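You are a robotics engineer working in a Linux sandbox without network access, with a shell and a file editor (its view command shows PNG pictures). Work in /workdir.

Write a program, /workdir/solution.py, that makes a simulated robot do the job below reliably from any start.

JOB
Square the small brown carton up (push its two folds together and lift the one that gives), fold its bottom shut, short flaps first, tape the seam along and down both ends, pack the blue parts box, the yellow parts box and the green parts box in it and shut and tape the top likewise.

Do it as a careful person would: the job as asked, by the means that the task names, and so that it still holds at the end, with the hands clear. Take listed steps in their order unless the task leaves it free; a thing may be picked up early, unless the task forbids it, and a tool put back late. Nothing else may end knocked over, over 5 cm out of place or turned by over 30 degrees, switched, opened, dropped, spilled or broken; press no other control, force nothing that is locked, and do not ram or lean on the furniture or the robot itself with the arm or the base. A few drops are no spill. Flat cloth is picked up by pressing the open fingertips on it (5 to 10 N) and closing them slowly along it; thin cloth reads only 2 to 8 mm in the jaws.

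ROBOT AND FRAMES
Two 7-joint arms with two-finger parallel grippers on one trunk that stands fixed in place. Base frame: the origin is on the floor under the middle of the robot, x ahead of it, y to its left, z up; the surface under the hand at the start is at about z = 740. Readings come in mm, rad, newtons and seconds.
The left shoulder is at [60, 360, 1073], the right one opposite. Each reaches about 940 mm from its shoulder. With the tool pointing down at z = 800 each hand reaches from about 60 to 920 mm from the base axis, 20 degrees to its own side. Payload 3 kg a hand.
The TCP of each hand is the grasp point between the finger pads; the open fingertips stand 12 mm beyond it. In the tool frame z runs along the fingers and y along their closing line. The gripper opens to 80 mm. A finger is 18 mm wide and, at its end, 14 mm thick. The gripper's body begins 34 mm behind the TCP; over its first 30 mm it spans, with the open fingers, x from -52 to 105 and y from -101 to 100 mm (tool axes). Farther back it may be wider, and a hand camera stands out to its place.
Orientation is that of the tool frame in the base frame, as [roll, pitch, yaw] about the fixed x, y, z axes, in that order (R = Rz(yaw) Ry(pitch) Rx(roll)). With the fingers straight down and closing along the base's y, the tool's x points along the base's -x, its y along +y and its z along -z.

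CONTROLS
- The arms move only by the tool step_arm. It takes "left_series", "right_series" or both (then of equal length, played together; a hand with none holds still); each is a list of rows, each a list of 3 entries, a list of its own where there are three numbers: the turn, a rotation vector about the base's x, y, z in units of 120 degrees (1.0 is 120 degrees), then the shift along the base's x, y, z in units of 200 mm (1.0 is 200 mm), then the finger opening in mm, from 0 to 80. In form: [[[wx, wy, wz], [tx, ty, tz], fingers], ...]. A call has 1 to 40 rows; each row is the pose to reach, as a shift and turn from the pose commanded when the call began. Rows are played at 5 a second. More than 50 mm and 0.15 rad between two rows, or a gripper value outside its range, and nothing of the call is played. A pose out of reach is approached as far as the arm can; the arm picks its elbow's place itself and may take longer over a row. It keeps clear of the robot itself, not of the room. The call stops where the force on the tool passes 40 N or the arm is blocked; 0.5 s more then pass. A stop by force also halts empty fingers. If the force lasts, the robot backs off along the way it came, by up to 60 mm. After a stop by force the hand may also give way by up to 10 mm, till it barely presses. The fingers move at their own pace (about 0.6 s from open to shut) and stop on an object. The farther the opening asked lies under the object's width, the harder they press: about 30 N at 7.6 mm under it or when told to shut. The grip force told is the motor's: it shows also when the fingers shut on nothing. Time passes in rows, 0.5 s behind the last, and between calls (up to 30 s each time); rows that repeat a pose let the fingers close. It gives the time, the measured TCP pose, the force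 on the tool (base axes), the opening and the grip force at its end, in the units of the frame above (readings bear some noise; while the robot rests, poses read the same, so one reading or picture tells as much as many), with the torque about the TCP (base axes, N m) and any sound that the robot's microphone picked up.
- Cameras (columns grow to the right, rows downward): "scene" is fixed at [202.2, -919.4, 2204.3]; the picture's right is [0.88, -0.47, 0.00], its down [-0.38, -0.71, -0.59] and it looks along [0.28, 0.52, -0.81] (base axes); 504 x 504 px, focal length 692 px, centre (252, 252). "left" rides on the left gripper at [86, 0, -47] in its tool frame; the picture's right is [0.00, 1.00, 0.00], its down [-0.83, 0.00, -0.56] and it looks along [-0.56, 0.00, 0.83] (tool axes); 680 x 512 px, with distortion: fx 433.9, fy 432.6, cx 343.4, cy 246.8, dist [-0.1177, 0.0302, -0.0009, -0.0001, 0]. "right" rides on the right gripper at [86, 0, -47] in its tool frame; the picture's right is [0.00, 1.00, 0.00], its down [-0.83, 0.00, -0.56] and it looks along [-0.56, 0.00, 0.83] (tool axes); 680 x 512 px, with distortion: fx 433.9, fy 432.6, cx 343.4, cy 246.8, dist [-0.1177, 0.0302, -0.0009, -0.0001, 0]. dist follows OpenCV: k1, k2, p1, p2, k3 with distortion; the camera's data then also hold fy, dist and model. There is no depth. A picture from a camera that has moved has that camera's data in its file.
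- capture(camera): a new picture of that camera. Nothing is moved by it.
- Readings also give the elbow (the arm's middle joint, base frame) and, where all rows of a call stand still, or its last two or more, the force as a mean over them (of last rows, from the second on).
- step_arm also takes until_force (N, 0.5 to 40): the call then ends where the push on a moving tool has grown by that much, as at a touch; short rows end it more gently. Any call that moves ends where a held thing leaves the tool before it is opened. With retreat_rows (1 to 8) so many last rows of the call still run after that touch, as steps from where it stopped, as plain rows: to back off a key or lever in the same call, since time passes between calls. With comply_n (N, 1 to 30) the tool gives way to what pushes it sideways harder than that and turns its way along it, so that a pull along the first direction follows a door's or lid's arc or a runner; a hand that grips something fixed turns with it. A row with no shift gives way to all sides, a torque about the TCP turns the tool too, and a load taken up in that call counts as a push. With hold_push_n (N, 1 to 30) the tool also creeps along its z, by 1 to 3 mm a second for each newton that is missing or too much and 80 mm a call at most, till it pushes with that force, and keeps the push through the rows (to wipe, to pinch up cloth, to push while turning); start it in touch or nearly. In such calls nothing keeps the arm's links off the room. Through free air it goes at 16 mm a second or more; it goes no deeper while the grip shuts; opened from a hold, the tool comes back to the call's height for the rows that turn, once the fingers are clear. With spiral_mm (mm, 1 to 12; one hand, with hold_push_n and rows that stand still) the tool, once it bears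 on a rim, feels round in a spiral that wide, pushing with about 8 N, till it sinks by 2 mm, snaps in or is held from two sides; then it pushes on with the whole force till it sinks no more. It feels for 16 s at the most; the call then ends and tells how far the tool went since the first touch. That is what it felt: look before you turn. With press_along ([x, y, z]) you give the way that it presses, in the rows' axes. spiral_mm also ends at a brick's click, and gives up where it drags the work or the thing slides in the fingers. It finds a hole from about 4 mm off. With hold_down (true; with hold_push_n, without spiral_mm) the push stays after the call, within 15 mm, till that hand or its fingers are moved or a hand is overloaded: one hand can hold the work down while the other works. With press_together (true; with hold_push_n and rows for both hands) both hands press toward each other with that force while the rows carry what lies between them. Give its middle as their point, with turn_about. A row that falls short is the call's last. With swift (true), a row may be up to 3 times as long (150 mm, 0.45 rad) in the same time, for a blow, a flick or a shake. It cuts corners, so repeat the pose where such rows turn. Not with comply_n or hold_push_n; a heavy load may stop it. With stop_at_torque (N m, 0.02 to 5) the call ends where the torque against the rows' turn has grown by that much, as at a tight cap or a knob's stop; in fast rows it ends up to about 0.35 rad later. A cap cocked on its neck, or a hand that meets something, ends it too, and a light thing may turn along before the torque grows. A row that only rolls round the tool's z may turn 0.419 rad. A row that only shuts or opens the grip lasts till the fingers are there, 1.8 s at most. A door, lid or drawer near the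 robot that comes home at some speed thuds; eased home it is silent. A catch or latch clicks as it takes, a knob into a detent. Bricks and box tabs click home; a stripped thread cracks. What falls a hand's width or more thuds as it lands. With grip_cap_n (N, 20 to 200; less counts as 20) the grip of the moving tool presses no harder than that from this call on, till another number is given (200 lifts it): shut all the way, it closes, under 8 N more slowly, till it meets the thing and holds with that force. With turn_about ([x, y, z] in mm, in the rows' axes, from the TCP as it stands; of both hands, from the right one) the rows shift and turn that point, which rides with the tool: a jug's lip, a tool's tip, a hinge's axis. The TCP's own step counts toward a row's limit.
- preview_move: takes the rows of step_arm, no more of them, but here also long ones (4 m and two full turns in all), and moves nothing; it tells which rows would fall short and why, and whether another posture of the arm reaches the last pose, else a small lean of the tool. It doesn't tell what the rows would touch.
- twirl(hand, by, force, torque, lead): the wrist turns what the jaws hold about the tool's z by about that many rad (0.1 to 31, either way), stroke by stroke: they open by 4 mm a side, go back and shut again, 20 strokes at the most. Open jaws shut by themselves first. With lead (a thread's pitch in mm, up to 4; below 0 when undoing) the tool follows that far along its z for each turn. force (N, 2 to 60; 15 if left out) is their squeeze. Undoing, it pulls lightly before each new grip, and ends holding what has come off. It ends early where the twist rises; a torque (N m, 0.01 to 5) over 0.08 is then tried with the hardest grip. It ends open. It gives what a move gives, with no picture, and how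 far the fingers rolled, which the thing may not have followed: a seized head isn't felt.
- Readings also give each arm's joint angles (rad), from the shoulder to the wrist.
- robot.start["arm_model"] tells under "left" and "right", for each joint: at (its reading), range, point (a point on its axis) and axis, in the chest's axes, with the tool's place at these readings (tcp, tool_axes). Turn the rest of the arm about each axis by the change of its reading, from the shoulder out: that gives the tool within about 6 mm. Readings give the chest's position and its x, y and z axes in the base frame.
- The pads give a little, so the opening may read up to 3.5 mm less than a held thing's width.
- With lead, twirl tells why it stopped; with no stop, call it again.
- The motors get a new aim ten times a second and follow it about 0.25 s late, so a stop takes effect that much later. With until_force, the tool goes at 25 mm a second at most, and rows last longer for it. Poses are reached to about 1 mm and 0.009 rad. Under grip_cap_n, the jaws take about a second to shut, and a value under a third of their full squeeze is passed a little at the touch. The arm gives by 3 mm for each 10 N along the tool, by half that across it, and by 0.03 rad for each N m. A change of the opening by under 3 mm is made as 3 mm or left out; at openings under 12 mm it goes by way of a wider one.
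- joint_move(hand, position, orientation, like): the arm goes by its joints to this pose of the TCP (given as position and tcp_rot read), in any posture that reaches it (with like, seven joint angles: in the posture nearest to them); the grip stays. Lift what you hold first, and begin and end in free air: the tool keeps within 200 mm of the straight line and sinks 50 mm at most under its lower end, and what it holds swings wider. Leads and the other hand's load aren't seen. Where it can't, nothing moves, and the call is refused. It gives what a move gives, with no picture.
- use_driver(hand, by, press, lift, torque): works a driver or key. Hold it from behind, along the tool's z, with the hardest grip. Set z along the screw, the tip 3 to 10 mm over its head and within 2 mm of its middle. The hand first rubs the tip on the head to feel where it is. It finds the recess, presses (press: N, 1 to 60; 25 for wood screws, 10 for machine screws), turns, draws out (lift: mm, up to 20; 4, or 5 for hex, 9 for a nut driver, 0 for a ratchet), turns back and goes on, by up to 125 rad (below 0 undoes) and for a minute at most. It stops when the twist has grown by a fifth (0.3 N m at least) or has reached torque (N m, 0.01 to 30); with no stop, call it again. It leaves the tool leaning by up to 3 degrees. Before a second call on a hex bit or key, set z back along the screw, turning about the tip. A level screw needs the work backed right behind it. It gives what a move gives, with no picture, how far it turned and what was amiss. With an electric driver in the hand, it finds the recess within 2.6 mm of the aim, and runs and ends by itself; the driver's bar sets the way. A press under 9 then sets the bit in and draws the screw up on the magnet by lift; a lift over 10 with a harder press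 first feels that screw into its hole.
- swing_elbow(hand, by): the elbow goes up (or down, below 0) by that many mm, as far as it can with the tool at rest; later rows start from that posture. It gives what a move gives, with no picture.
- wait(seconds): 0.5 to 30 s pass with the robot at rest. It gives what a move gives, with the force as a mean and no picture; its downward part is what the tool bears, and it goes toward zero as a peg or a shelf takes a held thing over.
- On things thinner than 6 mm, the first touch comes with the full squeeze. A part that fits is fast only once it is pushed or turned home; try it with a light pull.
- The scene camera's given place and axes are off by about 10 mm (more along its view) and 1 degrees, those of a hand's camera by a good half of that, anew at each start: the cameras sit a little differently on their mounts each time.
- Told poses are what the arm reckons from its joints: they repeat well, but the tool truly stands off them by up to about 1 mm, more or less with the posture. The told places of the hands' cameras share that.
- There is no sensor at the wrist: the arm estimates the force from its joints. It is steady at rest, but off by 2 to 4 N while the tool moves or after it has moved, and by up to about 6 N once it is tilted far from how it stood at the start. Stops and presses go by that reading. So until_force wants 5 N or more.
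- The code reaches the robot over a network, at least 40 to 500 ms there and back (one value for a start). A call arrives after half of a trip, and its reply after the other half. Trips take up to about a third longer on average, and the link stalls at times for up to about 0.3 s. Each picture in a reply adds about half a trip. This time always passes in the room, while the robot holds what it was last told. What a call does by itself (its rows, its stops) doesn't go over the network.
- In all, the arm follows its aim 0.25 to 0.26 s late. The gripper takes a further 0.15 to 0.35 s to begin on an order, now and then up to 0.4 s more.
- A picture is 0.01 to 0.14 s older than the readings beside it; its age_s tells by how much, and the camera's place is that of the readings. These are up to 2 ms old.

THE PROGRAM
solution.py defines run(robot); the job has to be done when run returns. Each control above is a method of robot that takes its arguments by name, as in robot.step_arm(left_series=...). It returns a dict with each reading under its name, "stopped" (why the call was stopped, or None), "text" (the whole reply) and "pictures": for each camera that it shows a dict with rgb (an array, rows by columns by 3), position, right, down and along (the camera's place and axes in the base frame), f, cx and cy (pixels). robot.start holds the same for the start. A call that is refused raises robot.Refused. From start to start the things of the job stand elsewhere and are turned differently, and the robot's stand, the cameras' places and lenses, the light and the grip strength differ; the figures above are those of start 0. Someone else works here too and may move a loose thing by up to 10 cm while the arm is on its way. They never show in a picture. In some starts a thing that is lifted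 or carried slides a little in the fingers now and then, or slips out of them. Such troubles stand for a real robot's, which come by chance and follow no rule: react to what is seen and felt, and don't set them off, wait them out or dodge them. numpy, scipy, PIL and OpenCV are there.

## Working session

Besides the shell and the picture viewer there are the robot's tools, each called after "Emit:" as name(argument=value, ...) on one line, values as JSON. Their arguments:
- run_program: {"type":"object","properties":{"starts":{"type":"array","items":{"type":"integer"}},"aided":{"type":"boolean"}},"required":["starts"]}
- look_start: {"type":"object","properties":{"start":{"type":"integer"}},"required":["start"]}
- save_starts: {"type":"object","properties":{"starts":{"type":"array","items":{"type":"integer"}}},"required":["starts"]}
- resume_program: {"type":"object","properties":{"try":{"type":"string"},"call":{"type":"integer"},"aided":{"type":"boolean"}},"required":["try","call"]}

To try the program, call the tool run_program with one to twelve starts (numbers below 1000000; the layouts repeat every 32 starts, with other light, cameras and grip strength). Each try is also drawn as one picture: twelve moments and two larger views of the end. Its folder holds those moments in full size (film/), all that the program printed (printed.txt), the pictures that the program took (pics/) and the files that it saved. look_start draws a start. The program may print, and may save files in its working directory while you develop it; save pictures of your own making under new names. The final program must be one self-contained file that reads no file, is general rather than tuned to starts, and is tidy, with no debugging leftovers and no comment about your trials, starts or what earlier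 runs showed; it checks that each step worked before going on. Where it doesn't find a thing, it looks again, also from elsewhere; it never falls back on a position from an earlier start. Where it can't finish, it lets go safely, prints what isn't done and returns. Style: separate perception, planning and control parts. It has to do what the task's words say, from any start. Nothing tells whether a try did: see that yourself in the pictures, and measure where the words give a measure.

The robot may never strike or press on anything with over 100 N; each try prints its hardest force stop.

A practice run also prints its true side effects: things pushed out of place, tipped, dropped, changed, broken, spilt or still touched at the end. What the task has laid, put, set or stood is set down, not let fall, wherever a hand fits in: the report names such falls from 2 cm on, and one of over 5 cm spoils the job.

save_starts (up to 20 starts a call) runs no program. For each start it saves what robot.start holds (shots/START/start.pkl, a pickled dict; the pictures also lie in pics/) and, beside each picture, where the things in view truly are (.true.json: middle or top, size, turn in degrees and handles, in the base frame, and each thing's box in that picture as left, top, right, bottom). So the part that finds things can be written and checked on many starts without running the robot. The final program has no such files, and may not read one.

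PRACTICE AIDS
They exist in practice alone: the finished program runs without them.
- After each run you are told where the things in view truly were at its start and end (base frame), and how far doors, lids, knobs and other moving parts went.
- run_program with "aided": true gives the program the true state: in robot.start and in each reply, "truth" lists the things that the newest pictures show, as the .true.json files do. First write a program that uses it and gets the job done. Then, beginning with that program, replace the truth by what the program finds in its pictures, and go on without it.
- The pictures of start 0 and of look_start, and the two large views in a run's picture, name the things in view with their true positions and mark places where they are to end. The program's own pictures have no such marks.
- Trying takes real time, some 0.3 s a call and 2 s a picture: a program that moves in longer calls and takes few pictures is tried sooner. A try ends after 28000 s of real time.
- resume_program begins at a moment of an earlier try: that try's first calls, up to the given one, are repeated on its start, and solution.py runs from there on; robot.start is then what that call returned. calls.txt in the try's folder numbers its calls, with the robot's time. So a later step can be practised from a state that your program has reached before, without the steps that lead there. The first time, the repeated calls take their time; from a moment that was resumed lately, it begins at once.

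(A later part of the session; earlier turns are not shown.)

Emit:
run_program(starts=[205,208,209,210,211,212,213,214])

```text
start 205: the program ran to its end; ended at 1019 s after 417 calls; force stops 0; side effects: none; picture: runs/081_start205/film.png
truly, at the start (base frame, mm): small brown carton middle [672.0, -248.0, 742.0], turned -88.0 degrees; blue parts box middle [689.0, -22.0, 760.0], turned -152.0 degrees; small brown carton inside top [628.0, -250.0, 828.0], turned -88.0 degrees; yellow parts box middle [906.0, -98.0, 760.0], turned 19.0 degrees; green parts box middle [826.0, 21.0, 760.0], turned -26.0 degrees; small brown carton back bottom flap middle [584.0, -421.0, 752.0], turned to 0.0 degrees (shut 90.0, open 0.0); small brown carton right bottom flap middle [589.0, -456.0, 745.0], turned to -0.0 degrees (shut 90.0, open 0.0); red button middle [640.0, 180.0, 746.0], turned -90.0 degrees; small brown carton back wall middle [677.0, -418.0, 752.0], turned to 178.0 degrees (shut 90.0, open 0.0); small brown carton right wall middle [678.0, -453.0, 745.0], turned to 2.0 degrees (shut 90.0, open 0.0); small brown carton front bottom flap middle [579.0, -251.0, 742.0], turned to 0.0 degrees (shut 90.0, open 0.0); cream shaft socket middle [633.0, 259.0, 750.0], turned -80.0 degrees; small brown carton left bottom flap middle [581.0, -216.0, 749.0], turned to 0.0 degrees (shut 90.0, open 0.0); small brown carton left wall middle [671.0, -213.0, 749.0], turned to 2.0 degrees (shut 90.0, open 0.0); small brown carton back top flap middle [771.0, -415.0, 752.0], turned to 0.0 degrees (shut 90.0, open 0.0); blue upper shell middle [760.0, 160.0, 750.0], turned 5.0 degrees
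truly, at the end (base frame, mm): small brown carton middle [653.0, -295.0, 792.0], turned 168.0 degrees; yellow lock block middle [620.0, 355.0, 748.0], turned -70.0 degrees; cream shaft socket middle [633.0, 259.0, 750.0], turned -80.0 degrees; white catch middle [699.0, 265.0, 745.0], turned -105.0 degrees; red button middle [640.0, 180.0, 746.0], turned -90.0 degrees; small brown carton front top flap middle [662.0, -253.0, 843.0], turned to 90.2 degrees (shut 90.0, open 0.0); blue lower shell middle [755.0, 470.0, 752.0], turned -10.0 degrees
truly, parts that move: small brown carton back bottom flap turns from 90 (shut) to 0 (open) degrees: 0 at the start, -3 to 90.3 on the way, 90 at the end; small brown carton right bottom flap turns from 90 (shut) to 0 (open) degrees: -0 at the start, -0.5 to 119.7 on the way, 89.7 at the end; small brown carton back wall turns from 90 (shut) to 0 (open) degrees: 178 at the start, 90.3 to 178 on the way, 90.8 at the end; small brown carton right wall turns from 90 (shut) to 0 (open) degrees: 2 at the start, 2 to 89.7 on the way, 89.2 at the end; small brown carton front bottom flap turns from 90 (shut) to 0 (open) degrees: 0 at the start, -3.7 to 90.3 on the way, 90 at the end; small brown carton left bottom flap turns from 90 (shut) to 0 (open) degrees: 0 at the start, 0 to 117.5 on the way, 89.7 at the end; small brown carton left wall turns from 90 (shut) to 0 (open) degrees: 2 at the start, 2 to 89.7 on the way, 89.2 at the end; small brown carton back top flap turns from 90 (shut) to 0 (open) degrees: 0 at the start, -0.4 to 90.3 on the way, 90.3 at the end
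Done.

start 208: the program ran to its end; ended at 198 s after 89 calls; force stops 0; side effects: none; picture: runs/081_start208/film.png
truly, at the start (base frame, mm): small brown carton middle [730.0, -250.0, 742.0], turned -90.0 degrees; blue parts box middle [640.0, 49.0, 760.0], turned -172.0 degrees; small brown carton inside top [685.0, -250.0, 828.0], turned -90.0 degrees; yellow parts box middle [754.0, 1.0, 760.0], turned -87.0 degrees; green parts box middle [871.0, -33.0, 760.0], turned -85.0 degrees; red button middle [640.0, 230.0, 746.0], turned -90.0 degrees; cream shaft socket middle [633.0, 308.0, 750.0], turned -80.0 degrees; blue upper shell middle [760.0, 210.0, 750.0], turned 5.0 degrees; white catch middle [699.0, 315.0, 745.0], turned -105.0 degrees; small brown carton front bottom flap middle [636.0, -250.0, 742.0], turned to 0.0 degrees (shut 90.0, open 0.0); small brown carton left bottom flap middle [640.0, -215.0, 749.0], turned to 0.0 degrees (shut 90.0, open 0.0); small brown carton back bottom flap middle [636.0, -420.0, 752.0], turned to 0.0 degrees (shut 90.0, open 0.0); yellow lock block middle [620.0, 405.0, 748.0], turned -70.0 degrees; small brown carton right bottom flap middle [640.0, -455.0, 745.0], turned to -0.0 degrees (shut 90.0, open 0.0); steel spring middle [695.0, 395.0, 744.0], turned -90.0 degrees; small brown carton left wall middle [730.0, -215.0, 749.0], turned to 2.0 degrees (shut 90.0, open 0.0)
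truly, at the end (base frame, mm): small brown carton middle [730.0, -250.0, 742.0], turned -90.0 degrees; blue parts box middle [640.0, 49.0, 760.0], turned -172.0 degrees; small brown carton inside top [685.0, -250.0, 828.0], turned -90.0 degrees; yellow parts box middle [754.0, 1.0, 760.0], turned -87.0 degrees; green parts box middle [958.0, -5.0, 760.0], turned -84.0 degrees; yellow lock block middle [620.0, 405.0, 748.0], turned -70.0 degrees; cream shaft socket middle [633.0, 308.0, 750.0], turned -80.0 degrees; steel spring middle [695.0, 395.0, 744.0], turned -90.0 degrees; red button middle [640.0, 230.0, 746.0], turned -90.0 degrees; small brown carton right bottom flap middle [640.0, -455.0, 745.0], turned to -0.0 degrees (shut 90.0, open 0.0); small brown carton back bottom flap middle [636.0, -420.0, 752.0], turned to 0.0 degrees (shut 90.0, open 0.0); white catch middle [699.0, 315.0, 745.0], turned -105.0 degrees; small brown carton right wall middle [730.0, -455.0, 745.0], turned to 2.0 degrees (shut 90.0, open 0.0)
truly, parts that move: small brown carton front bottom flap turns from 90 (shut) to 0 (open) degrees: 0 at the start, 0 to 0 on the way, 0 at the end; small brown carton left bottom flap turns from 90 (shut) to 0 (open) degrees: 0 at the start, 0 to 0 on the way, 0 at the end; small brown carton back bottom flap turns from 90 (shut) to 0 (open) degrees: 0 at the start, 0 to 0 on the way, 0 at the end; small brown carton right bottom flap turns from 90 (shut) to 0 (open) degrees: -0 at the start, -0 to -0 on the way, -0 at the end; small brown carton left wall turns from 90 (shut) to 0 (open) degrees: 2 at the start, 2 to 2 on the way, 2 at the end; small brown carton back wall turns from 90 (shut) to 0 (open) degrees: 178 at the start, 178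 to 178 on the way, 178 at the end; small brown carton right wall turns from 90 (shut) to 0 (open) degrees: 2 at the start, 2 to 2 on the way, 2 at the end; small brown carton right top flap turns from 90 (shut) to 0 (open) degrees: -0 at the start, -0 to -0 on the way, -0 at the end
Trouble in square_up: the green parts box is not where it was.
Trouble in square_up: there is no way to get the parts boxes within reach.
Trouble in square_up: there is no way to get the parts boxes within reach.
Trouble in square_up: there is no way to get the parts boxes within reach.
Not done: squaring the carton up; shutting and taping its bottom; packing the blue parts box; packing the yellow parts box; packing the green parts box; shutting and taping its top.

start 209: the program ran to its end; ended at 850 s after 377 calls; force stops 0; side effects: none; picture: runs/081_start209/film.png
truly, at the start (base frame, mm): small brown carton middle [740.0, -118.0, 742.0], turned -99.0 degrees; blue parts box middle [808.0, 117.0, 760.0], turned -21.0 degrees; small brown carton inside top [696.0, -111.0, 828.0], turned -99.0 degrees; yellow parts box middle [706.0, 241.0, 760.0], turned 87.0 degrees; green parts box middle [828.0, 220.0, 760.0], turned -163.0 degrees; small brown carton back bottom flap middle [620.0, -271.0, 752.0], turned to 0.0 degrees (shut 90.0, open 0.0); small brown carton back wall middle [713.0, -286.0, 752.0], turned to 178.0 degrees (shut 90.0, open 0.0); small brown carton right bottom flap middle [619.0, -306.0, 745.0], turned to -0.0 degrees (shut 90.0, open 0.0); small brown carton front bottom flap middle [647.0, -103.0, 742.0], turned to 0.0 degrees (shut 90.0, open 0.0); small brown carton left bottom flap middle [656.0, -69.0, 749.0], turned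 to 0.0 degrees (shut 90.0, open 0.0); small brown carton right wall middle [707.0, -321.0, 745.0], turned to 2.0 degrees (shut 90.0, open 0.0); small brown carton left wall middle [745.0, -83.0, 749.0], turned to 2.0 degrees (shut 90.0, open 0.0); red button middle [640.0, 380.0, 746.0], turned -90.0 degrees; small brown carton back top flap middle [806.0, -301.0, 752.0], turned to 0.0 degrees (shut 90.0, open 0.0); small brown carton right top flap middle [796.0, -335.0, 745.0], turned to -0.0 degrees (shut 90.0, open 0.0); small brown carton front top flap middle [832.0, -133.0, 742.0], turned to 0.0 degrees (shut 90.0, open 0.0)
truly, at the end (base frame, mm): small brown carton middle [653.0, -297.0, 792.0], turned 170.0 degrees; red button middle [640.0, 380.0, 746.0], turned -90.0 degrees; cream shaft socket middle [633.0, 458.0, 750.0], turned -80.0 degrees; yellow lock block middle [620.0, 555.0, 748.0], turned -70.0 degrees; white catch middle [699.0, 465.0, 745.0], turned -105.0 degrees; blue upper shell middle [760.0, 360.0, 750.0], turned 5.0 degrees; small brown carton front top flap middle [660.0, -254.0, 843.0], turned to 90.2 degrees (shut 90.0, open 0.0)
truly, parts that move: small brown carton back bottom flap turns from 90 (shut) to 0 (open) degrees: 0 at the start, -2.9 to 90.3 on the way, 90 at the end; small brown carton back wall turns from 90 (shut) to 0 (open) degrees: 178 at the start, 90 to 178 on the way, 90.7 at the end; small brown carton right bottom flap turns from 90 (shut) to 0 (open) degrees: -0 at the start, -0 to 119.1 on the way, 89.7 at the end; small brown carton front bottom flap turns from 90 (shut) to 0 (open) degrees: 0 at the start, -4.3 to 90.3 on the way, 90 at the end; small brown carton left bottom flap turns from 90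 (shut) to 0 (open) degrees: 0 at the start, 0 to 117.1 on the way, 89.7 at the end; small brown carton right wall turns from 90 (shut) to 0 (open) degrees: 2 at the start, 2 to 90 on the way, 89.3 at the end; small brown carton left wall turns from 90 (shut) to 0 (open) degrees: 2 at the start, 2 to 90 on the way, 89.3 at the end; small brown carton back top flap turns from 90 (shut) to 0 (open) degrees: 0 at the start, -0.3 to 90.3 on the way, 90.3 at the end
Done.

start 210: the program ran to its end; ended at 948 s after 367 calls; force stops 0; side effects: none; picture: runs/081_start210/film.png
truly, at the start (base frame, mm): small brown carton middle [730.0, -150.0, 742.0], turned -90.0 degrees; blue parts box middle [618.0, 146.0, 760.0], turned 138.0 degrees; small brown carton inside top [685.0, -150.0, 828.0], turned -90.0 degrees; yellow parts box middle [731.0, 130.0, 760.0], turned 78.0 degrees; green parts box middle [855.0, 68.0, 760.0], turned -126.0 degrees; red button middle [640.0, 330.0, 746.0], turned -90.0 degrees; small brown carton back bottom flap middle [636.0, -320.0, 752.0], turned to 0.0 degrees (shut 90.0, open 0.0); blue upper shell middle [760.0, 310.0, 750.0], turned 5.0 degrees; small brown carton right bottom flap middle [640.0, -355.0, 745.0], turned to -0.0 degrees (shut 90.0, open 0.0); small brown carton back wall middle [730.0, -320.0, 752.0], turned to 178.0 degrees (shut 90.0, open 0.0); small brown carton front bottom flap middle [636.0, -150.0, 742.0], turned to 0.0 degrees (shut 90.0, open 0.0); cream shaft socket middle [633.0, 409.0, 750.0], turned -80.0 degrees; small brown carton right wall middle [730.0, -355.0, 745.0], turned to 2.0 degrees (shut 90.0, open 0.0); small brown carton left bottom flap middle [640.0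, -115.0, 749.0], turned to 0.0 degrees (shut 90.0, open 0.0); white catch middle [699.0, 415.0, 745.0], turned -105.0 degrees; small brown carton left wall middle [730.0, -115.0, 749.0], turned to 2.0 degrees (shut 90.0, open 0.0)
truly, at the end (base frame, mm): small brown carton middle [656.0, -294.0, 792.0], turned 169.0 degrees; small brown carton front top flap middle [664.0, -252.0, 843.0], turned to 90.2 degrees (shut 90.0, open 0.0)
truly, parts that move: small brown carton back bottom flap turns from 90 (shut) to 0 (open) degrees: 0 at the start, -2.9 to 90.3 on the way, 90 at the end; small brown carton right bottom flap turns from 90 (shut) to 0 (open) degrees: -0 at the start, -0.6 to 119.3 on the way, 89.7 at the end; small brown carton back wall turns from 90 (shut) to 0 (open) degrees: 178 at the start, 88.7 to 178 on the way, 90.8 at the end; small brown carton front bottom flap turns from 90 (shut) to 0 (open) degrees: 0 at the start, -4.2 to 90.3 on the way, 90 at the end; small brown carton right wall turns from 90 (shut) to 0 (open) degrees: 2 at the start, 2 to 91.3 on the way, 89.2 at the end; small brown carton left bottom flap turns from 90 (shut) to 0 (open) degrees: 0 at the start, 0 to 117.1 on the way, 89.7 at the end; small brown carton left wall turns from 90 (shut) to 0 (open) degrees: 2 at the start, 2 to 91.3 on the way, 89.2 at the end; small brown carton left top flap turns from 90 (shut) to 0 (open) degrees: 0 at the start, -0.7 to 117.4 on the way, 90 at the end
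Done.

start 211: the program ran to its end; ended at 960 s after 391 calls; force stops 0; side effects: none; picture: runs/081_start211/film.png
truly, at the start (base frame, mm): small brown carton middle [730.0, -300.0, 742.0], turned -90.0 degrees; blue parts box middle [655.0, -41.0, 760.0], turned 94.0 degrees; small brown carton inside top [686.0, -300.0, 828.0], turned -90.0 degrees; yellow parts box middle [730.0, -60.0, 760.0], turned -93.0 degrees; green parts box middle [839.0, -95.0, 760.0], turned 122.0 degrees; small brown carton front bottom flap middle [636.0, -300.0, 742.0], turned to 0.0 degrees (shut 90.0, open 0.0); small brown carton left bottom flap middle [640.0, -265.0, 749.0], turned to 0.0 degrees (shut 90.0, open 0.0); red button middle [640.0, 180.0, 746.0], turned -90.0 degrees; small brown carton back bottom flap middle [636.0, -470.0, 752.0], turned to 0.0 degrees (shut 90.0, open 0.0); cream shaft socket middle [633.0, 259.0, 750.0], turned -80.0 degrees; small brown carton left wall middle [730.0, -265.0, 749.0], turned to 2.0 degrees (shut 90.0, open 0.0); small brown carton back wall middle [730.0, -470.0, 752.0], turned to 178.0 degrees (shut 90.0, open 0.0); blue upper shell middle [760.0, 160.0, 750.0], turned 5.0 degrees; white catch middle [699.0, 265.0, 745.0], turned -105.0 degrees; yellow lock block middle [620.0, 355.0, 748.0], turned -70.0 degrees
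truly, at the end (base frame, mm): small brown carton middle [664.0, -301.0, 792.0], turned 171.0 degrees; small brown carton front top flap middle [671.0, -258.0, 843.0], turned to 90.2 degrees (shut 90.0, open 0.0)
truly, parts that move: small brown carton front bottom flap turns from 90 (shut) to 0 (open) degrees: 0 at the start, -4.1 to 90.3 on the way, 90 at the end; small brown carton left bottom flap turns from 90 (shut) to 0 (open) degrees: 0 at the start, 0 to 116.8 on the way, 89.7 at the end; small brown carton back bottom flap turns from 90 (shut) to 0 (open) degrees: 0 at the start, -3 to 90.3 on the way, 90 at the end; small brown carton left wall turns from 90 (shut) to 0 (open) degrees: 2 at the start, 2 to 90.7 on the way, 89.3 at the end; small brown carton back wall turns from 90 (shut) to 0 (open) degrees: 178 at the start, 89.3 to 178 on the way, 90.7 at the end; small brown carton right bottom flap turns from 90 (shut) to 0 (open) degrees: -0 at the start, -0.3 to 119 on the way, 89.7 at the end; small brown carton left top flap turns from 90 (shut) to 0 (open) degrees: 0 at the start, -0.5 to 117.6 on the way, 90 at the end; small brown carton front top flap turns from 90 (shut) to 0 (open) degrees: 0 at the start, -4.6 to 90.3 on the way, 90.2 at the end
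Done.

start 212: the program ran to its end; ended at 1040 s after 393 calls; force stops 0; side effects: none; picture: runs/081_start212/film.png
truly, at the start (base frame, mm): small brown carton middle [730.0, -200.0, 742.0], turned -90.0 degrees; blue parts box middle [632.0, 186.0, 760.0], turned 56.0 degrees; small brown carton inside top [685.0, -200.0, 828.0], turned -90.0 degrees; yellow parts box middle [735.0, 21.0, 760.0], turned -76.0 degrees; green parts box middle [856.0, 92.0, 760.0], turned -137.0 degrees; red button middle [640.0, 280.0, 746.0], turned -90.0 degrees; blue upper shell middle [760.0, 260.0, 750.0], turned 5.0 degrees; cream shaft socket middle [633.0, 359.0, 750.0], turned -80.0 degrees; white catch middle [699.0, 365.0, 745.0], turned -105.0 degrees; small brown carton back bottom flap middle [636.0, -370.0, 752.0], turned to 0.0 degrees (shut 90.0, open 0.0); small brown carton front bottom flap middle [636.0, -200.0, 742.0], turned to 0.0 degrees (shut 90.0, open 0.0); small brown carton left bottom flap middle [640.0, -165.0, 749.0], turned to 0.0 degrees (shut 90.0, open 0.0); yellow lock block middle [620.0, 455.0, 748.0], turned -70.0 degrees; steel spring middle [695.0, 445.0, 744.0], turned -90.0 degrees; small brown carton right bottom flap middle [640.0, -405.0, 745.0], turned to -0.0 degrees (shut 90.0, open 0.0); small brown carton back wall middle [730.0, -370.0, 752.0], turned to 178.0 degrees (shut 90.0, open 0.0)
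truly, at the end (base frame, mm): small brown carton middle [667.0, -309.0, 792.0], turned 173.0 degrees; cream shaft socket middle [633.0, 359.0, 750.0], turned -80.0 degrees; yellow lock block middle [620.0, 455.0, 748.0], turned -70.0 degrees; red button middle [640.0, 280.0, 746.0], turned -90.0 degrees; white catch middle [699.0, 365.0, 745.0], turned -105.0 degrees; small brown carton front top flap middle [672.0, -267.0, 843.0], turned to 90.2 degrees (shut 90.0, open 0.0); red tape gun middle [740.0, -569.0, 769.0], turned 23.0 degrees; blue upper shell middle [760.0, 260.0, 750.0], turned 5.0 degrees; small brown carton right top flap middle [598.0, -213.0, 839.0], turned to 90.0 degrees (shut 90.0, open 0.0)
truly, parts that move: small brown carton back bottom flap turns from 90 (shut) to 0 (open) degrees: 0 at the start, -2.9 to 90.3 on the way, 90 at the end; small brown carton front bottom flap turns from 90 (shut) to 0 (open) degrees: 0 at the start, -4.2 to 90.3 on the way, 90 at the end; small brown carton left bottom flap turns from 90 (shut) to 0 (open) degrees: 0 at the start, 0 to 117.2 on the way, 89.7 at the end; small brown carton right bottom flap turns from 90 (shut) to 0 (open) degrees: -0 at the start, -0.1 to 118.5 on the way, 89.7 at the end; small brown carton back wall turns from 90 (shut) to 0 (open) degrees: 178 at the start, 90.3 to 178 on the way, 90.8 at the end; small brown carton left wall turns from 90 (shut) to 0 (open) degrees: 2 at the start, 2 to 89.7 on the way, 89.2 at the end; small brown carton left top flap turns from 90 (shut) to 0 (open) degrees: 0 at the start, -0.7 to 117.7 on the way, 90 at the end; small brown carton right wall turns from 90 (shut) to 0 (open) degrees: 2 at the start, 2 to 89.7 on the way, 89.2 at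 the end
Done.

start 213: the program ran to its end; ended at 1018 s after 377 calls; force stops 0; side effects: none; picture: runs/081_start213/film.png
truly, at the start (base frame, mm): small brown carton middle [734.0, -165.0, 742.0], turned -105.0 degrees; blue parts box middle [794.0, 55.0, 760.0], turned 173.0 degrees; small brown carton inside top [691.0, -153.0, 828.0], turned -105.0 degrees; yellow parts box middle [672.0, 125.0, 760.0], turned -80.0 degrees; green parts box middle [801.0, 163.0, 760.0], turned -94.0 degrees; red button middle [640.0, 280.0, 746.0], turned -90.0 degrees; small brown carton back bottom flap middle [600.0, -305.0, 752.0], turned to 0.0 degrees (shut 90.0, open 0.0); small brown carton right bottom flap middle [595.0, -340.0, 745.0], turned to -0.0 degrees (shut 90.0, open 0.0); small brown carton front bottom flap middle [643.0, -141.0, 742.0], turned to 0.0 degrees (shut 90.0, open 0.0); cream shaft socket middle [633.0, 358.0, 750.0], turned -80.0 degrees; small brown carton left bottom flap middle [656.0, -108.0, 749.0], turned to 0.0 degrees (shut 90.0, open 0.0); small brown carton back wall middle [690.0, -329.0, 752.0], turned to 178.0 degrees (shut 90.0, open 0.0); blue upper shell middle [760.0, 260.0, 750.0], turned 5.0 degrees; white catch middle [699.0, 365.0, 745.0], turned -105.0 degrees; small brown carton right wall middle [681.0, -363.0, 745.0], turned to 2.0 degrees (shut 90.0, open 0.0); small brown carton left wall middle [743.0, -131.0, 749.0], turned to 2.0 degrees (shut 90.0, open 0.0)
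truly, at the end (base frame, mm): small brown carton middle [657.0, -298.0, 792.0], turned 170.0 degrees; cream shaft socket middle [633.0, 358.0, 750.0], turned -80.0 degrees; yellow lock block middle [620.0, 455.0, 748.0], turned -70.0 degrees; red button middle [640.0, 280.0, 746.0], turned -90.0 degrees; white catch middle [699.0, 365.0, 745.0], turned -105.0 degrees; small brown carton front top flap middle [665.0, -256.0, 843.0], turned to 90.2 degrees (shut 90.0, open 0.0); blue upper shell middle [760.0, 260.0, 750.0], turned 5.0 degrees
truly, parts that move: small brown carton back bottom flap turns from 90 (shut) to 0 (open) degrees: 0 at the start, -3 to 90.3 on the way, 90 at the end; small brown carton right bottom flap turns from 90 (shut) to 0 (open) degrees: -0 at the start, -0.3 to 119 on the way, 89.7 at the end; small brown carton front bottom flap turns from 90 (shut) to 0 (open) degrees: 0 at the start, -4.1 to 90.3 on the way, 90 at the end; small brown carton left bottom flap turns from 90 (shut) to 0 (open) degrees: 0 at the start, 0 to 116.8 on the way, 89.7 at the end; small brown carton back wall turns from 90 (shut) to 0 (open) degrees: 178 at the start, 89.1 to 178 on the way, 90.8 at the end; small brown carton right wall turns from 90 (shut) to 0 (open) degrees: 2 at the start, 2 to 90.9 on the way, 89.2 at the end; small brown carton left wall turns from 90 (shut) to 0 (open) degrees: 2 at the start, 2 to 90.9 on the way, 89.2 at the end; small brown carton back top flap turns from 90 (shut) to 0 (open) degrees: 0 at the start, -0.3 to 90.3 on the way, 90.3 at the end
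Done.

start 214: the program ran to its end; ended at 981 s after 444 calls; force stops 0; side effects: none; picture: runs/081_start214/film.png
truly, at the start (base frame, mm): small brown carton middle [730.0, -200.0, 742.0], turned -90.0 degrees; blue parts box middle [609.0, -40.0, 760.0], turned -4.0 degrees; small brown carton inside top [685.0, -200.0, 828.0], turned -90.0 degrees; yellow parts box middle [624.0, 105.0, 760.0], turned -9.0 degrees; green parts box middle [851.0, -5.0, 760.0], turned -89.0 degrees; small brown carton back bottom flap middle [636.0, -370.0, 752.0], turned to 0.0 degrees (shut 90.0, open 0.0); small brown carton front bottom flap middle [636.0, -200.0, 742.0], turned to 0.0 degrees (shut 90.0, open 0.0); small brown carton right bottom flap middle [640.0, -405.0, 745.0], turned to -0.0 degrees (shut 90.0, open 0.0); red button middle [640.0, 280.0, 746.0], turned -90.0 degrees; small brown carton left bottom flap middle [640.0, -165.0, 749.0], turned to 0.0 degrees (shut 90.0, open 0.0); cream shaft socket middle [633.0, 359.0, 750.0], turned -80.0 degrees; blue upper shell middle [760.0, 260.0, 750.0], turned 5.0 degrees; small brown carton back wall middle [730.0, -370.0, 752.0], turned to 178.0 degrees (shut 90.0, open 0.0); white catch middle [699.0, 365.0, 745.0], turned -105.0 degrees; small brown carton right wall middle [730.0, -405.0, 745.0], turned to 2.0 degrees (shut 90.0, open 0.0); small brown carton left wall middle [730.0, -165.0, 749.0], turned to 2.0 degrees (shut 90.0, open 0.0)
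truly, at the end (base frame, mm): small brown carton middle [661.0, -300.0, 792.0], turned 170.0 degrees; cream shaft socket middle [633.0, 359.0, 750.0], turned -80.0 degrees; yellow lock block middle [620.0, 455.0, 748.0], turned -70.0 degrees; red button middle [640.0, 280.0, 746.0], turned -90.0 degrees; white catch middle [699.0, 365.0, 745.0], turned -105.0 degrees; small brown carton front top flap middle [668.0, -257.0, 843.0], turned to 90.2 degrees (shut 90.0, open 0.0); blue upper shell middle [760.0, 260.0, 750.0], turned 5.0 degrees
truly, parts that move: small brown carton back bottom flap turns from 90 (shut) to 0 (open) degrees: 0 at the start, -3 to 90.3 on the way, 90 at the end; small brown carton front bottom flap turns from 90 (shut) to 0 (open) degrees: 0 at the start, -3.9 to 90.3 on the way, 90 at the end; small brown carton right bottom flap turns from 90 (shut) to 0 (open) degrees: -0 at the start, -0.2 to 118.9 on the way, 89.7 at the end; small brown carton left bottom flap turns from 90 (shut) to 0 (open) degrees: 0 at the start, 0 to 115.4 on the way, 89.7 at the end; small brown carton back wall turns from 90 (shut) to 0 (open) degrees: 178 at the start, 89.7 to 178 on the way, 90.8 at the end; small brown carton right wall turns from 90 (shut) to 0 (open) degrees: 2 at the start, 2 to 90.3 on the way, 89.2 at the end; small brown carton left wall turns from 90 (shut) to 0 (open) degrees: 2 at the start, 2 to 90.3 on the way, 89.2 at the end; small brown carton back top flap turns from 90 (shut) to 0 (open) degrees: 0 at the start, -0.5 to 90.3 on the way, 90.3 at the end
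Trouble in square_up: the green parts box is not where it was.
Trouble in pack: the held thing has slipped out.
Done.
```

```bash
cd /workdir && ls runs/081_start208 runs/081_start208/film | head -40; cat dev/farprob.py; cat dev/harness2.py; grep -h "Trouble" runs/07[5-8]*/printed.txt runs/081*/printed.txt | sort | uniq -c
```

```text
runs/081_start208:
calls.txt
film
film.png
pics
printed.txt
solution.py

runs/081_start208/film:
00_0s.png
01_6s.png
02_33s.png
03_45s.png
04_60s.png
05_67s.png
06_81s.png
07_115s.png
08_138s.png
09_173s.png
10_195s.png
11_198s.png
import sys,time,pickle; sys.path.insert(0,'/workdir/dev')
for f in ('1_base','2_ctrl','4_plan'): exec(compile(open(f'/workdir/src/{f}.py').read(),f,'exec'))
from lay import things
rng=np.random.default_rng(0); res=[]
for s in range(32):
    T=things(s); c=T['small brown carton']; flat=Carton((*c['centre'][:2],740),c['yaw']+90,2)
    boxes={k:Box((*T[k+' parts box']['centre'][:2],740),T[k+' parts box']['yaw'],BOX) for k in COLOURS}
    sh=380-T.get('red button',{'centre':[0,380]})['centre'][1]
    outl=[Frame((x,y-sh,0),a).points(rectangle(u,v)) for x,y,a,u,v in ((640,380,0,14,14),(765,360,5,56,25),(633,459,0,14,20),(699,465,0,11,15),(695,545,0,7,9),(620,555,0,14,14),(791,517,0,40,88))]+[rectangle((925,1100),(300-sh,900)),rectangle((920,1100),(-700,36-sh))]
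    for k in COLOURS:
        room=Room(outl+[b.outline() for o,b in boxes.items() if o!=k]+[rectangle((0,BRINK),900)]+([flat.points(rectangle(138,(RIGHT_FOLD,LEFT_FOLD)))] if boxes[k].p[1]<flat.p[1]+200 else []))
        n=0
        for _ in range(3000):
            a=rng.uniform(0,360); b=Box(boxes[k].p+rng.uniform(50,100)*vec(cos(a),sin(a),0),boxes[k].yaw,BOX)
            if room.around(b.p,np.array(b.yaw),over_rectangle(55,26))>5:
                def dist(m): 
                    out=[]
                    for h in HANDS:
                        l=b.local(SHOULDERS[h])[:2]; half=BOX[:2]/2-m; out.append(np.linalg.norm(l-np.clip(l,-half,half)))
                    return min(out)
                res.append((s,dist(vec(17,22)),dist(vec(12,12)),dist(vec(6,6)),dist(vec(0,0)),min(np.linalg.norm((b.p-SHOULDERS[h])[:2]) for h in HANDS))); n+=1
                if n==100: break
R=np.array(res); print(len(R))
for i,name in ((1,'17/22'),(2,'12'),(3,'6'),(4,'0'),(5,'centre')):
    print(name,{lim:round(100*(R[:,i]>lim).mean(),1) for lim in (890,898,903,914,925,940)})
import builtins, sys, traceback
_log = None
def print(*a, **k):
    global _log
    if _log is None: _log = open('log.txt', 'w')
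    builtins.print(*a, file=_log, flush=True)
    if a and str(a[0]).startswith(('Trouble', 'Not done', 'Done', '!')): builtins.print(f'[{ST["n"]}]', str(' '.join(map(str, a)))[:230])
ST = dict(n=0, last={}, hist={}, sounds='')
class Counted:
    def __init__(s, robot): s.robot = robot
    def __getattr__(s, k):
        v = getattr(s.robot, k)
        if k in ('start', 'Refused') or not callable(v): return v
        def f(**kw):
            r = v(**kw); ST['n'] += 1
            if k == 'capture': r['pictures'][kw['camera']]['truth'] = r.get('truth')
            return r
        return f
def caller():
    f = sys._getframe(2); names = []
    while f:
        if f.f_code.co_qualname.startswith('Job.') and f.f_code.co_name not in ('run', '<lambda>', '<genexpr>'): names.append((f.f_code.co_name, f.f_lineno))
        f = f.f_back
    return names or [('?', 0)]
def wrapm(cls, name):
    def deco(g):
        old = getattr(cls, name); setattr(cls, name, lambda s, *a, **k: g(old, s, *a, **k))
    return deco
Arms.force = lambda s, hand: np.array(s.reading[hand + '_contact_force'], float)
@wrapm(Arms, '_play')
def _(old, a, rows, options):
    c = caller()
    try: return old(a, rows, options)
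    finally:
        job = ST['job']; R = job.carton.R if job.carton else np.eye(3); heard = a.reading.get('heard') or ''
        big = [h for h in HANDS if h in rows and (np.abs(a.lag(h)).max() > 1.6 or np.abs(a.force(h)).max() > 5.5)]
        if big or heard or a.reading['stopped'] or c[0][0] in ('grip', 'roll'):
            print(f"  [{ST['n']}] {c[0][0]}:{c[0][1]}", *[f"| {h[0]} lag{a.lag(h) @ R} F{a.force(h) @ R} g{a.gap(h):.1f}" for h in rows], heard, str(a.reading['stopped'] or '')[:60],
                  f"j4={a.joints('right')[3]:.2f}" if c[0][0] == 'roll' else '')
        for x in a.reading.get('truth') or []:
            for h in rows:
                if x['name'].endswith(('parts box', 'tape gun')) and 15 < a.gap(h) < 56 and a.opening[h] == 0:
                    m = a.measured(h); p = (np.array(x['centre'], float) - m.p) @ m.R
                    if np.linalg.norm(p) < (45 if 'box' in x['name'] else 140): print(f"    [{ST['n']}] inhand {c[0][0]} {x['name'][:5]} c{p}", f"h{(np.array(x['handles'][0]) - m.p) @ m.R}" if x.get('handles') else '', f"tilt {x.get('tilt')} g{a.gap(h):.1f} z{m.p[2]:.0f}")
        if 'left the tool' in str(a.reading['stopped']): print('! slip at', [a.measured(h).p.round() for h in rows], c[:2], heard)
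        if 'thud' in str(heard): print('! thud in', c[:2])
@wrapm(Eyes, 'look')
def _(old, e, *hands, **k):
    views = old(e, *hands, **k); c = caller(); tag = next((n for n, _ in c if n not in ('see_carton', 'check_carton', 'see_box', 'approach', 'look_inside', 'see_gun', 'find_gun_near')), '?').replace('_', '') + ('C' if c[0][0] == 'check_carton' else '')
    for i, (h, v) in enumerate(zip(hands, views)):
        n = ST['n'] - len(hands) + i + 1; v.name = f'v{n:03d}_{tag}_{h[0]}'
        pickle.dump(dict(pic=v.source[0], way=v.source[2], truth=v.source[0]['truth'], cam=h, tag=tag, reading={k: x for k, x in e.arms.reading.items() if k.startswith(('left', 'right'))}), open(v.name + '.pkl', 'wb'))
    for name, x in truths(views).items():
        if name.endswith(('parts box', 'tape gun')):
            p = np.array(x['centre'], float); held = [h for h in HANDS if np.linalg.norm(e.arms.measured(h).p - p) < (40 if 'box' in name else 120) and 15 < e.arms.gap(h) < 56]
            if held:
                m = e.arms.measured(held[0]); print(f"    HELD {tag} {name[:5]} c{(p - m.p) @ m.R}", f"h{(np.array(x['handles'][0]) - m.p) @ m.R}" if x.get('handles') else '', f"tilt {x.get('tilt')} g{e.arms.gap(held[0]):.1f}"); ST['last'].pop(name, None)
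            else:
                if name in ST['last'] and np.linalg.norm(p - ST['last'][name]) > 15 and not (tag == 'dragbox' and c[0][0] == 'see_box' and c[1][0] != 'approach') and p[2] < 765.5 + 20 * ('gun' in name) and name.split()[0] in (*ST['job'].boxes, 'red') and tag not in ('pack', 'releasegun'):
                    print(f"! moved {name[:6]} {ST['last'][name]} -> {p} tilt {x.get('tilt')} in {tag}")
                ST['last'][name] = p
    return views
def truths(views): return things_of([dict(truth=v.source[0].get('truth')) for v in views])
def info(): r = INFO[:]; INFO.clear(); return r if len(r) < 5 else r[:2] + [f'{len(r)} more']
def wrapf(g):
    old = globals()[g.__name__[1:]]
    def f(*a, **k):
        t = time.time(); r = old(*a, **k); g(r, time.time() - t, *a, **k); return r
    globals()[g.__name__[1:]] = f
@wrapf
def _fit_carton(r, t, views, guess, loose=None):
    c = r[1]; T = truths(views); rim = guess.p[2]; err = ''
    if c is not None and T:
        f = true_front(T) if rim == TABLE else true_standing(T, c)
        op = next((T[k]['now'] for k in ('C left wall', 'C right wall') if k in T), np.nan); fl = np.array([T.get(f"C {w} {'top' if rim == RIM_UPRIGHT else 'bottom'} flap", {}).get('now', np.nan) for w in ('front', 'left', 'back', 'right')])
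        if rim == RIM_UPRIGHT: fl = fl[[0, 3, 2, 1]]; op = 180 - op
        if f is not None:
            e = np.r_[f.local(c.p)[:2], c.yaw - f.yaw, c.opening - op]; err = f"err{e} {(c.flaps - fl).round()}" + (' BAD' if np.abs(e[:3]).max() > 4 else '')
    print(f"    [{ST['n']}] CARTON {caller()[0][0]}", 'None' if c is None else f'{c.p} {c.yaw:.1f} op{c.opening:.1f} {c.flaps.round()}', err, *info(), f'{t:.1f}s', flaps_text(T) if c is None else '')
def inner(): return any(sys._getframe(k).f_code.co_name in ('find_box', 'find_gun') for k in (3, 4))
def say_box(b, t, views, colour):
    x = truths(views).get(colour + ' parts box'); e = b and x and np.r_[b.p[:2] - x['centre'][:2], wrap(b.yaw - x['yaw'], 180)]
    print(f"    [{ST['n']}] BOX {colour}", b and f'{b.p} {b.yaw:.0f} {b.size[2]:.0f}', 'err', e, 'BAD' * bool(e is not None and np.abs(e).max() > 4), *info(), f'{t:.1f}s', x and b is None and (x['centre'], x['tilt']) or '')
def say_gun(g, t, views):
    T = truths(views); x = true_gun(T); print(f"    [{ST['n']}] GUN", fr(g), g and g.edge, 'err', g and x and np.r_[x.local(g.p)[:2], g.yaw - x.yaw], *info(), f'{t:.1f}s', x and T['red tape gun']['tilt'] > 2 and T['red tape gun'] or '')
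@wrapf
def _box_near(r, t, views, colour, *a):
    if not inner(): say_box(r[1], t, views, colour)
@wrapf
def _find_box(b, t, views, colour): say_box(b, t, views, colour)
@wrapf
def _gun_near(r, t, views, guess):
    if not inner(): say_gun(r[1], t, views)
@wrapf
def _find_gun(g, t, views): say_gun(g, t, views)
@wrapf
def _carton_stays(r, t, views, carton):
    T = truths(views); f = true_front(T) if carton.p[2] == TABLE else true_standing(T, carton)
    print(f"    [{ST['n']}] STAYS {caller()[1][0]}", r, *info(), 'off', f and f.local(carton.p)[:2])
@wrapf
def _tape_shows(r, t, *a): print(f"    [{ST['n']}] TAPE {r:.2f}", *info())
@wrapf
def _calibrate(r, t, views, cams): print('CALIB', r, [(c.mount, c.cast.round(2).tolist()) for c in cams], f'{t:.1f}s')
@wrapf
def _map_clutter(r, t, *a): cv2.imwrite('clutter.png', (255 - 150 * r[::-1, ::-1]).astype(np.uint8))
@wrapm(BoxPlanner, 'plan')
def _(old, p, boxes, allowed):
    t = time.time(); r = old(p, boxes, allowed)
    if r: print('  PLAN', [(str(m[0]), m[1], m[2], m[3].p[:2].round().tolist(), round(m[3].yaw)) for m in r], f'{time.time() - t:.1f}s')
    return r
def enc(v):
    if isinstance(v, (Pose, Frame, Camera, GunHold)): return ('obj', type(v).__name__, dict(v.__dict__))
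    if isinstance(v, dict): return {k: enc(x) for k, x in v.items()}
    return set(v) if isinstance(v, set) else v
def dec(v):
    if isinstance(v, tuple) and v and isinstance(v[0], str) and v[0] == 'obj':
        o = object.__new__(globals()[v[1]]); o.__dict__.update(v[2])
        if v[1] == 'Frame': o = Gun(o.p, o.yaw)
        if v[1] == 'Box': o.size = next(s for s in BOX_LIES if (s == o.size).all())
        return o
    return {k: dec(x) for k, x in v.items()} if isinstance(v, dict) else v
@wrapm(Job, 'next_step')
def _(old, job):
    step = old(job); name = step.__name__ if step else 'end'
    ST['hist'][ST['n']] = enc(dict(aim=job.arms.aim, opening=dict(job.arms.opening), job={k: v for k, v in job.__dict__.items() if k not in ('arms', 'eyes', 'put_down')}, eyes={k: v for k, v in job.eyes.__dict__.items() if k not in ('robot', 'arms')}))
    pickle.dump(ST['hist'], open('state.pkl', 'wb'))
    print(f"== {name} @{ST['n']} t={job.arms.reading['t']:.0f}")
    ST['count'] = ST.get('count', 0) + (name in STOP)
    if name in STOP and ST['count'] >= int(os.environ.get('X', STOPN)): raise SystemExit
    return step
def run(robot):
    job = ST['job'] = Job(Counted(robot))
    if RESUME:
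        import glob
        ST['n'] = RESUME[1]; hist = pickle.load(open(glob.glob(f'/workdir/runs/{RESUME[0]}*/state.pkl')[0], 'rb')); ST['hist'] = {n: v for n, v in hist.items() if n <= RESUME[1]}
        st = dec(hist[RESUME[1]]); job.arms.aim, job.arms.opening = st['aim'], st['opening']; job.__dict__.update(st['job']); job.eyes.__dict__.update(st['eyes'])
    try: globals().get('experiment', Job.run)(job)
    except SystemExit: print('! stopped')
    except Exception: print('! ' + traceback.format_exc()[-220:]); print(traceback.format_exc())
@wrapf
def _gun_sag(r, t, view, hand, widths):
    g = truths([view]).get('red tape gun'); tr = ''
    if g:
        c, h = [(np.array(p, float) - hand.p) @ hand.R for p in (g['centre'], g['handles'][0])]
        tr = f'true {np.degrees(np.arctan2(c[2] - h[2], h[0] - c[0])):.1f} {h[2] + (c[2] - h[2]) * h[0] / (h[0] - c[0]):.1f} x{(c[0] + h[0]) / 2 - 7.6:.1f}'
    print(f"    [{ST['n']}] SAG {r and np.array(r)} x{ST['job'].gun_hold.shift[0]:.1f}", tr)
      1 Trouble in letting go: a move was halted (right hand out of reach, approached as far as the arm can: row 1 (row 1: the arm is stretched; short by 11.0 mm and 0.0 rad)).
      1 Trouble in letting go: a move was halted (right hand out of reach, approached as far as the arm can: row 2 (row 2: the arm is stretched; short by 38.0 mm and 0.0 rad)).
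      1 Trouble in letting go: a move was halted (right hand out of reach, approached as far as the arm can: row 2 (row 2: the arm is stretched; short by 6.0 mm and 0.0 rad)).
      1 Trouble in letting go: a move was halted (right hand out of reach, approached as far as the arm can: row 9 (row 9: the arm is stretched; short by 6.0 mm and 0.017 rad)).
     15 Trouble in look_round: not found: carton, tape gun.
      5 Trouble in look_round: not found: tape gun.
      1 Trouble in look_round: the held thing has slipped out.
      2 Trouble in pack: the blue parts box is not where it was.
      4 Trouble in pack: the held thing has slipped out.
      1 Trouble in pack: the yellow parts box is not where it was.
      1 Trouble in square_up: the blue parts box is not where it was.
      2 Trouble in square_up: the green parts box is not where it was.
      1 Trouble in square_up: the yellow parts box is not where it was.
     14 Trouble in square_up: there is no way to get the parts boxes within reach.
      1 Trouble in tape_seam: a move was halted (right hand out of reach, approached as far as the arm can: row 5 (row 5: the arm is stretched; short by 11.0 mm and 0.122 rad)).
      1 Trouble in tape_seam: a move was halted (stopped in row 8 (right hand): the force on the tool passed its limit at 40 N (the readings are from after the stop); the commanded pose is now the measured one).
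      2 Trouble in tape_seam: the held thing has slipped out.
      1 [138] Trouble in tape_seam: the held thing has slipped out.
      1 [221] Trouble in pack: the held thing has slipped out.
      1 [242] Trouble in pack: the held thing has slipped out.
      1 [243] Trouble in pack: the held thing has slipped out.
      1 [247] Trouble in pack: the yellow parts box is not where it was.
      1 [299] Trouble in pack: the held thing has slipped out.
      1 [316] Trouble in pack: the green parts box is not where it was.
      1 [335] Trouble in tape_seam: the held thing has slipped out.
      1 [357] Trouble in pack: the held thing has slipped out.
      1 [377] Trouble in tape_seam: the held thing has slipped out.
```

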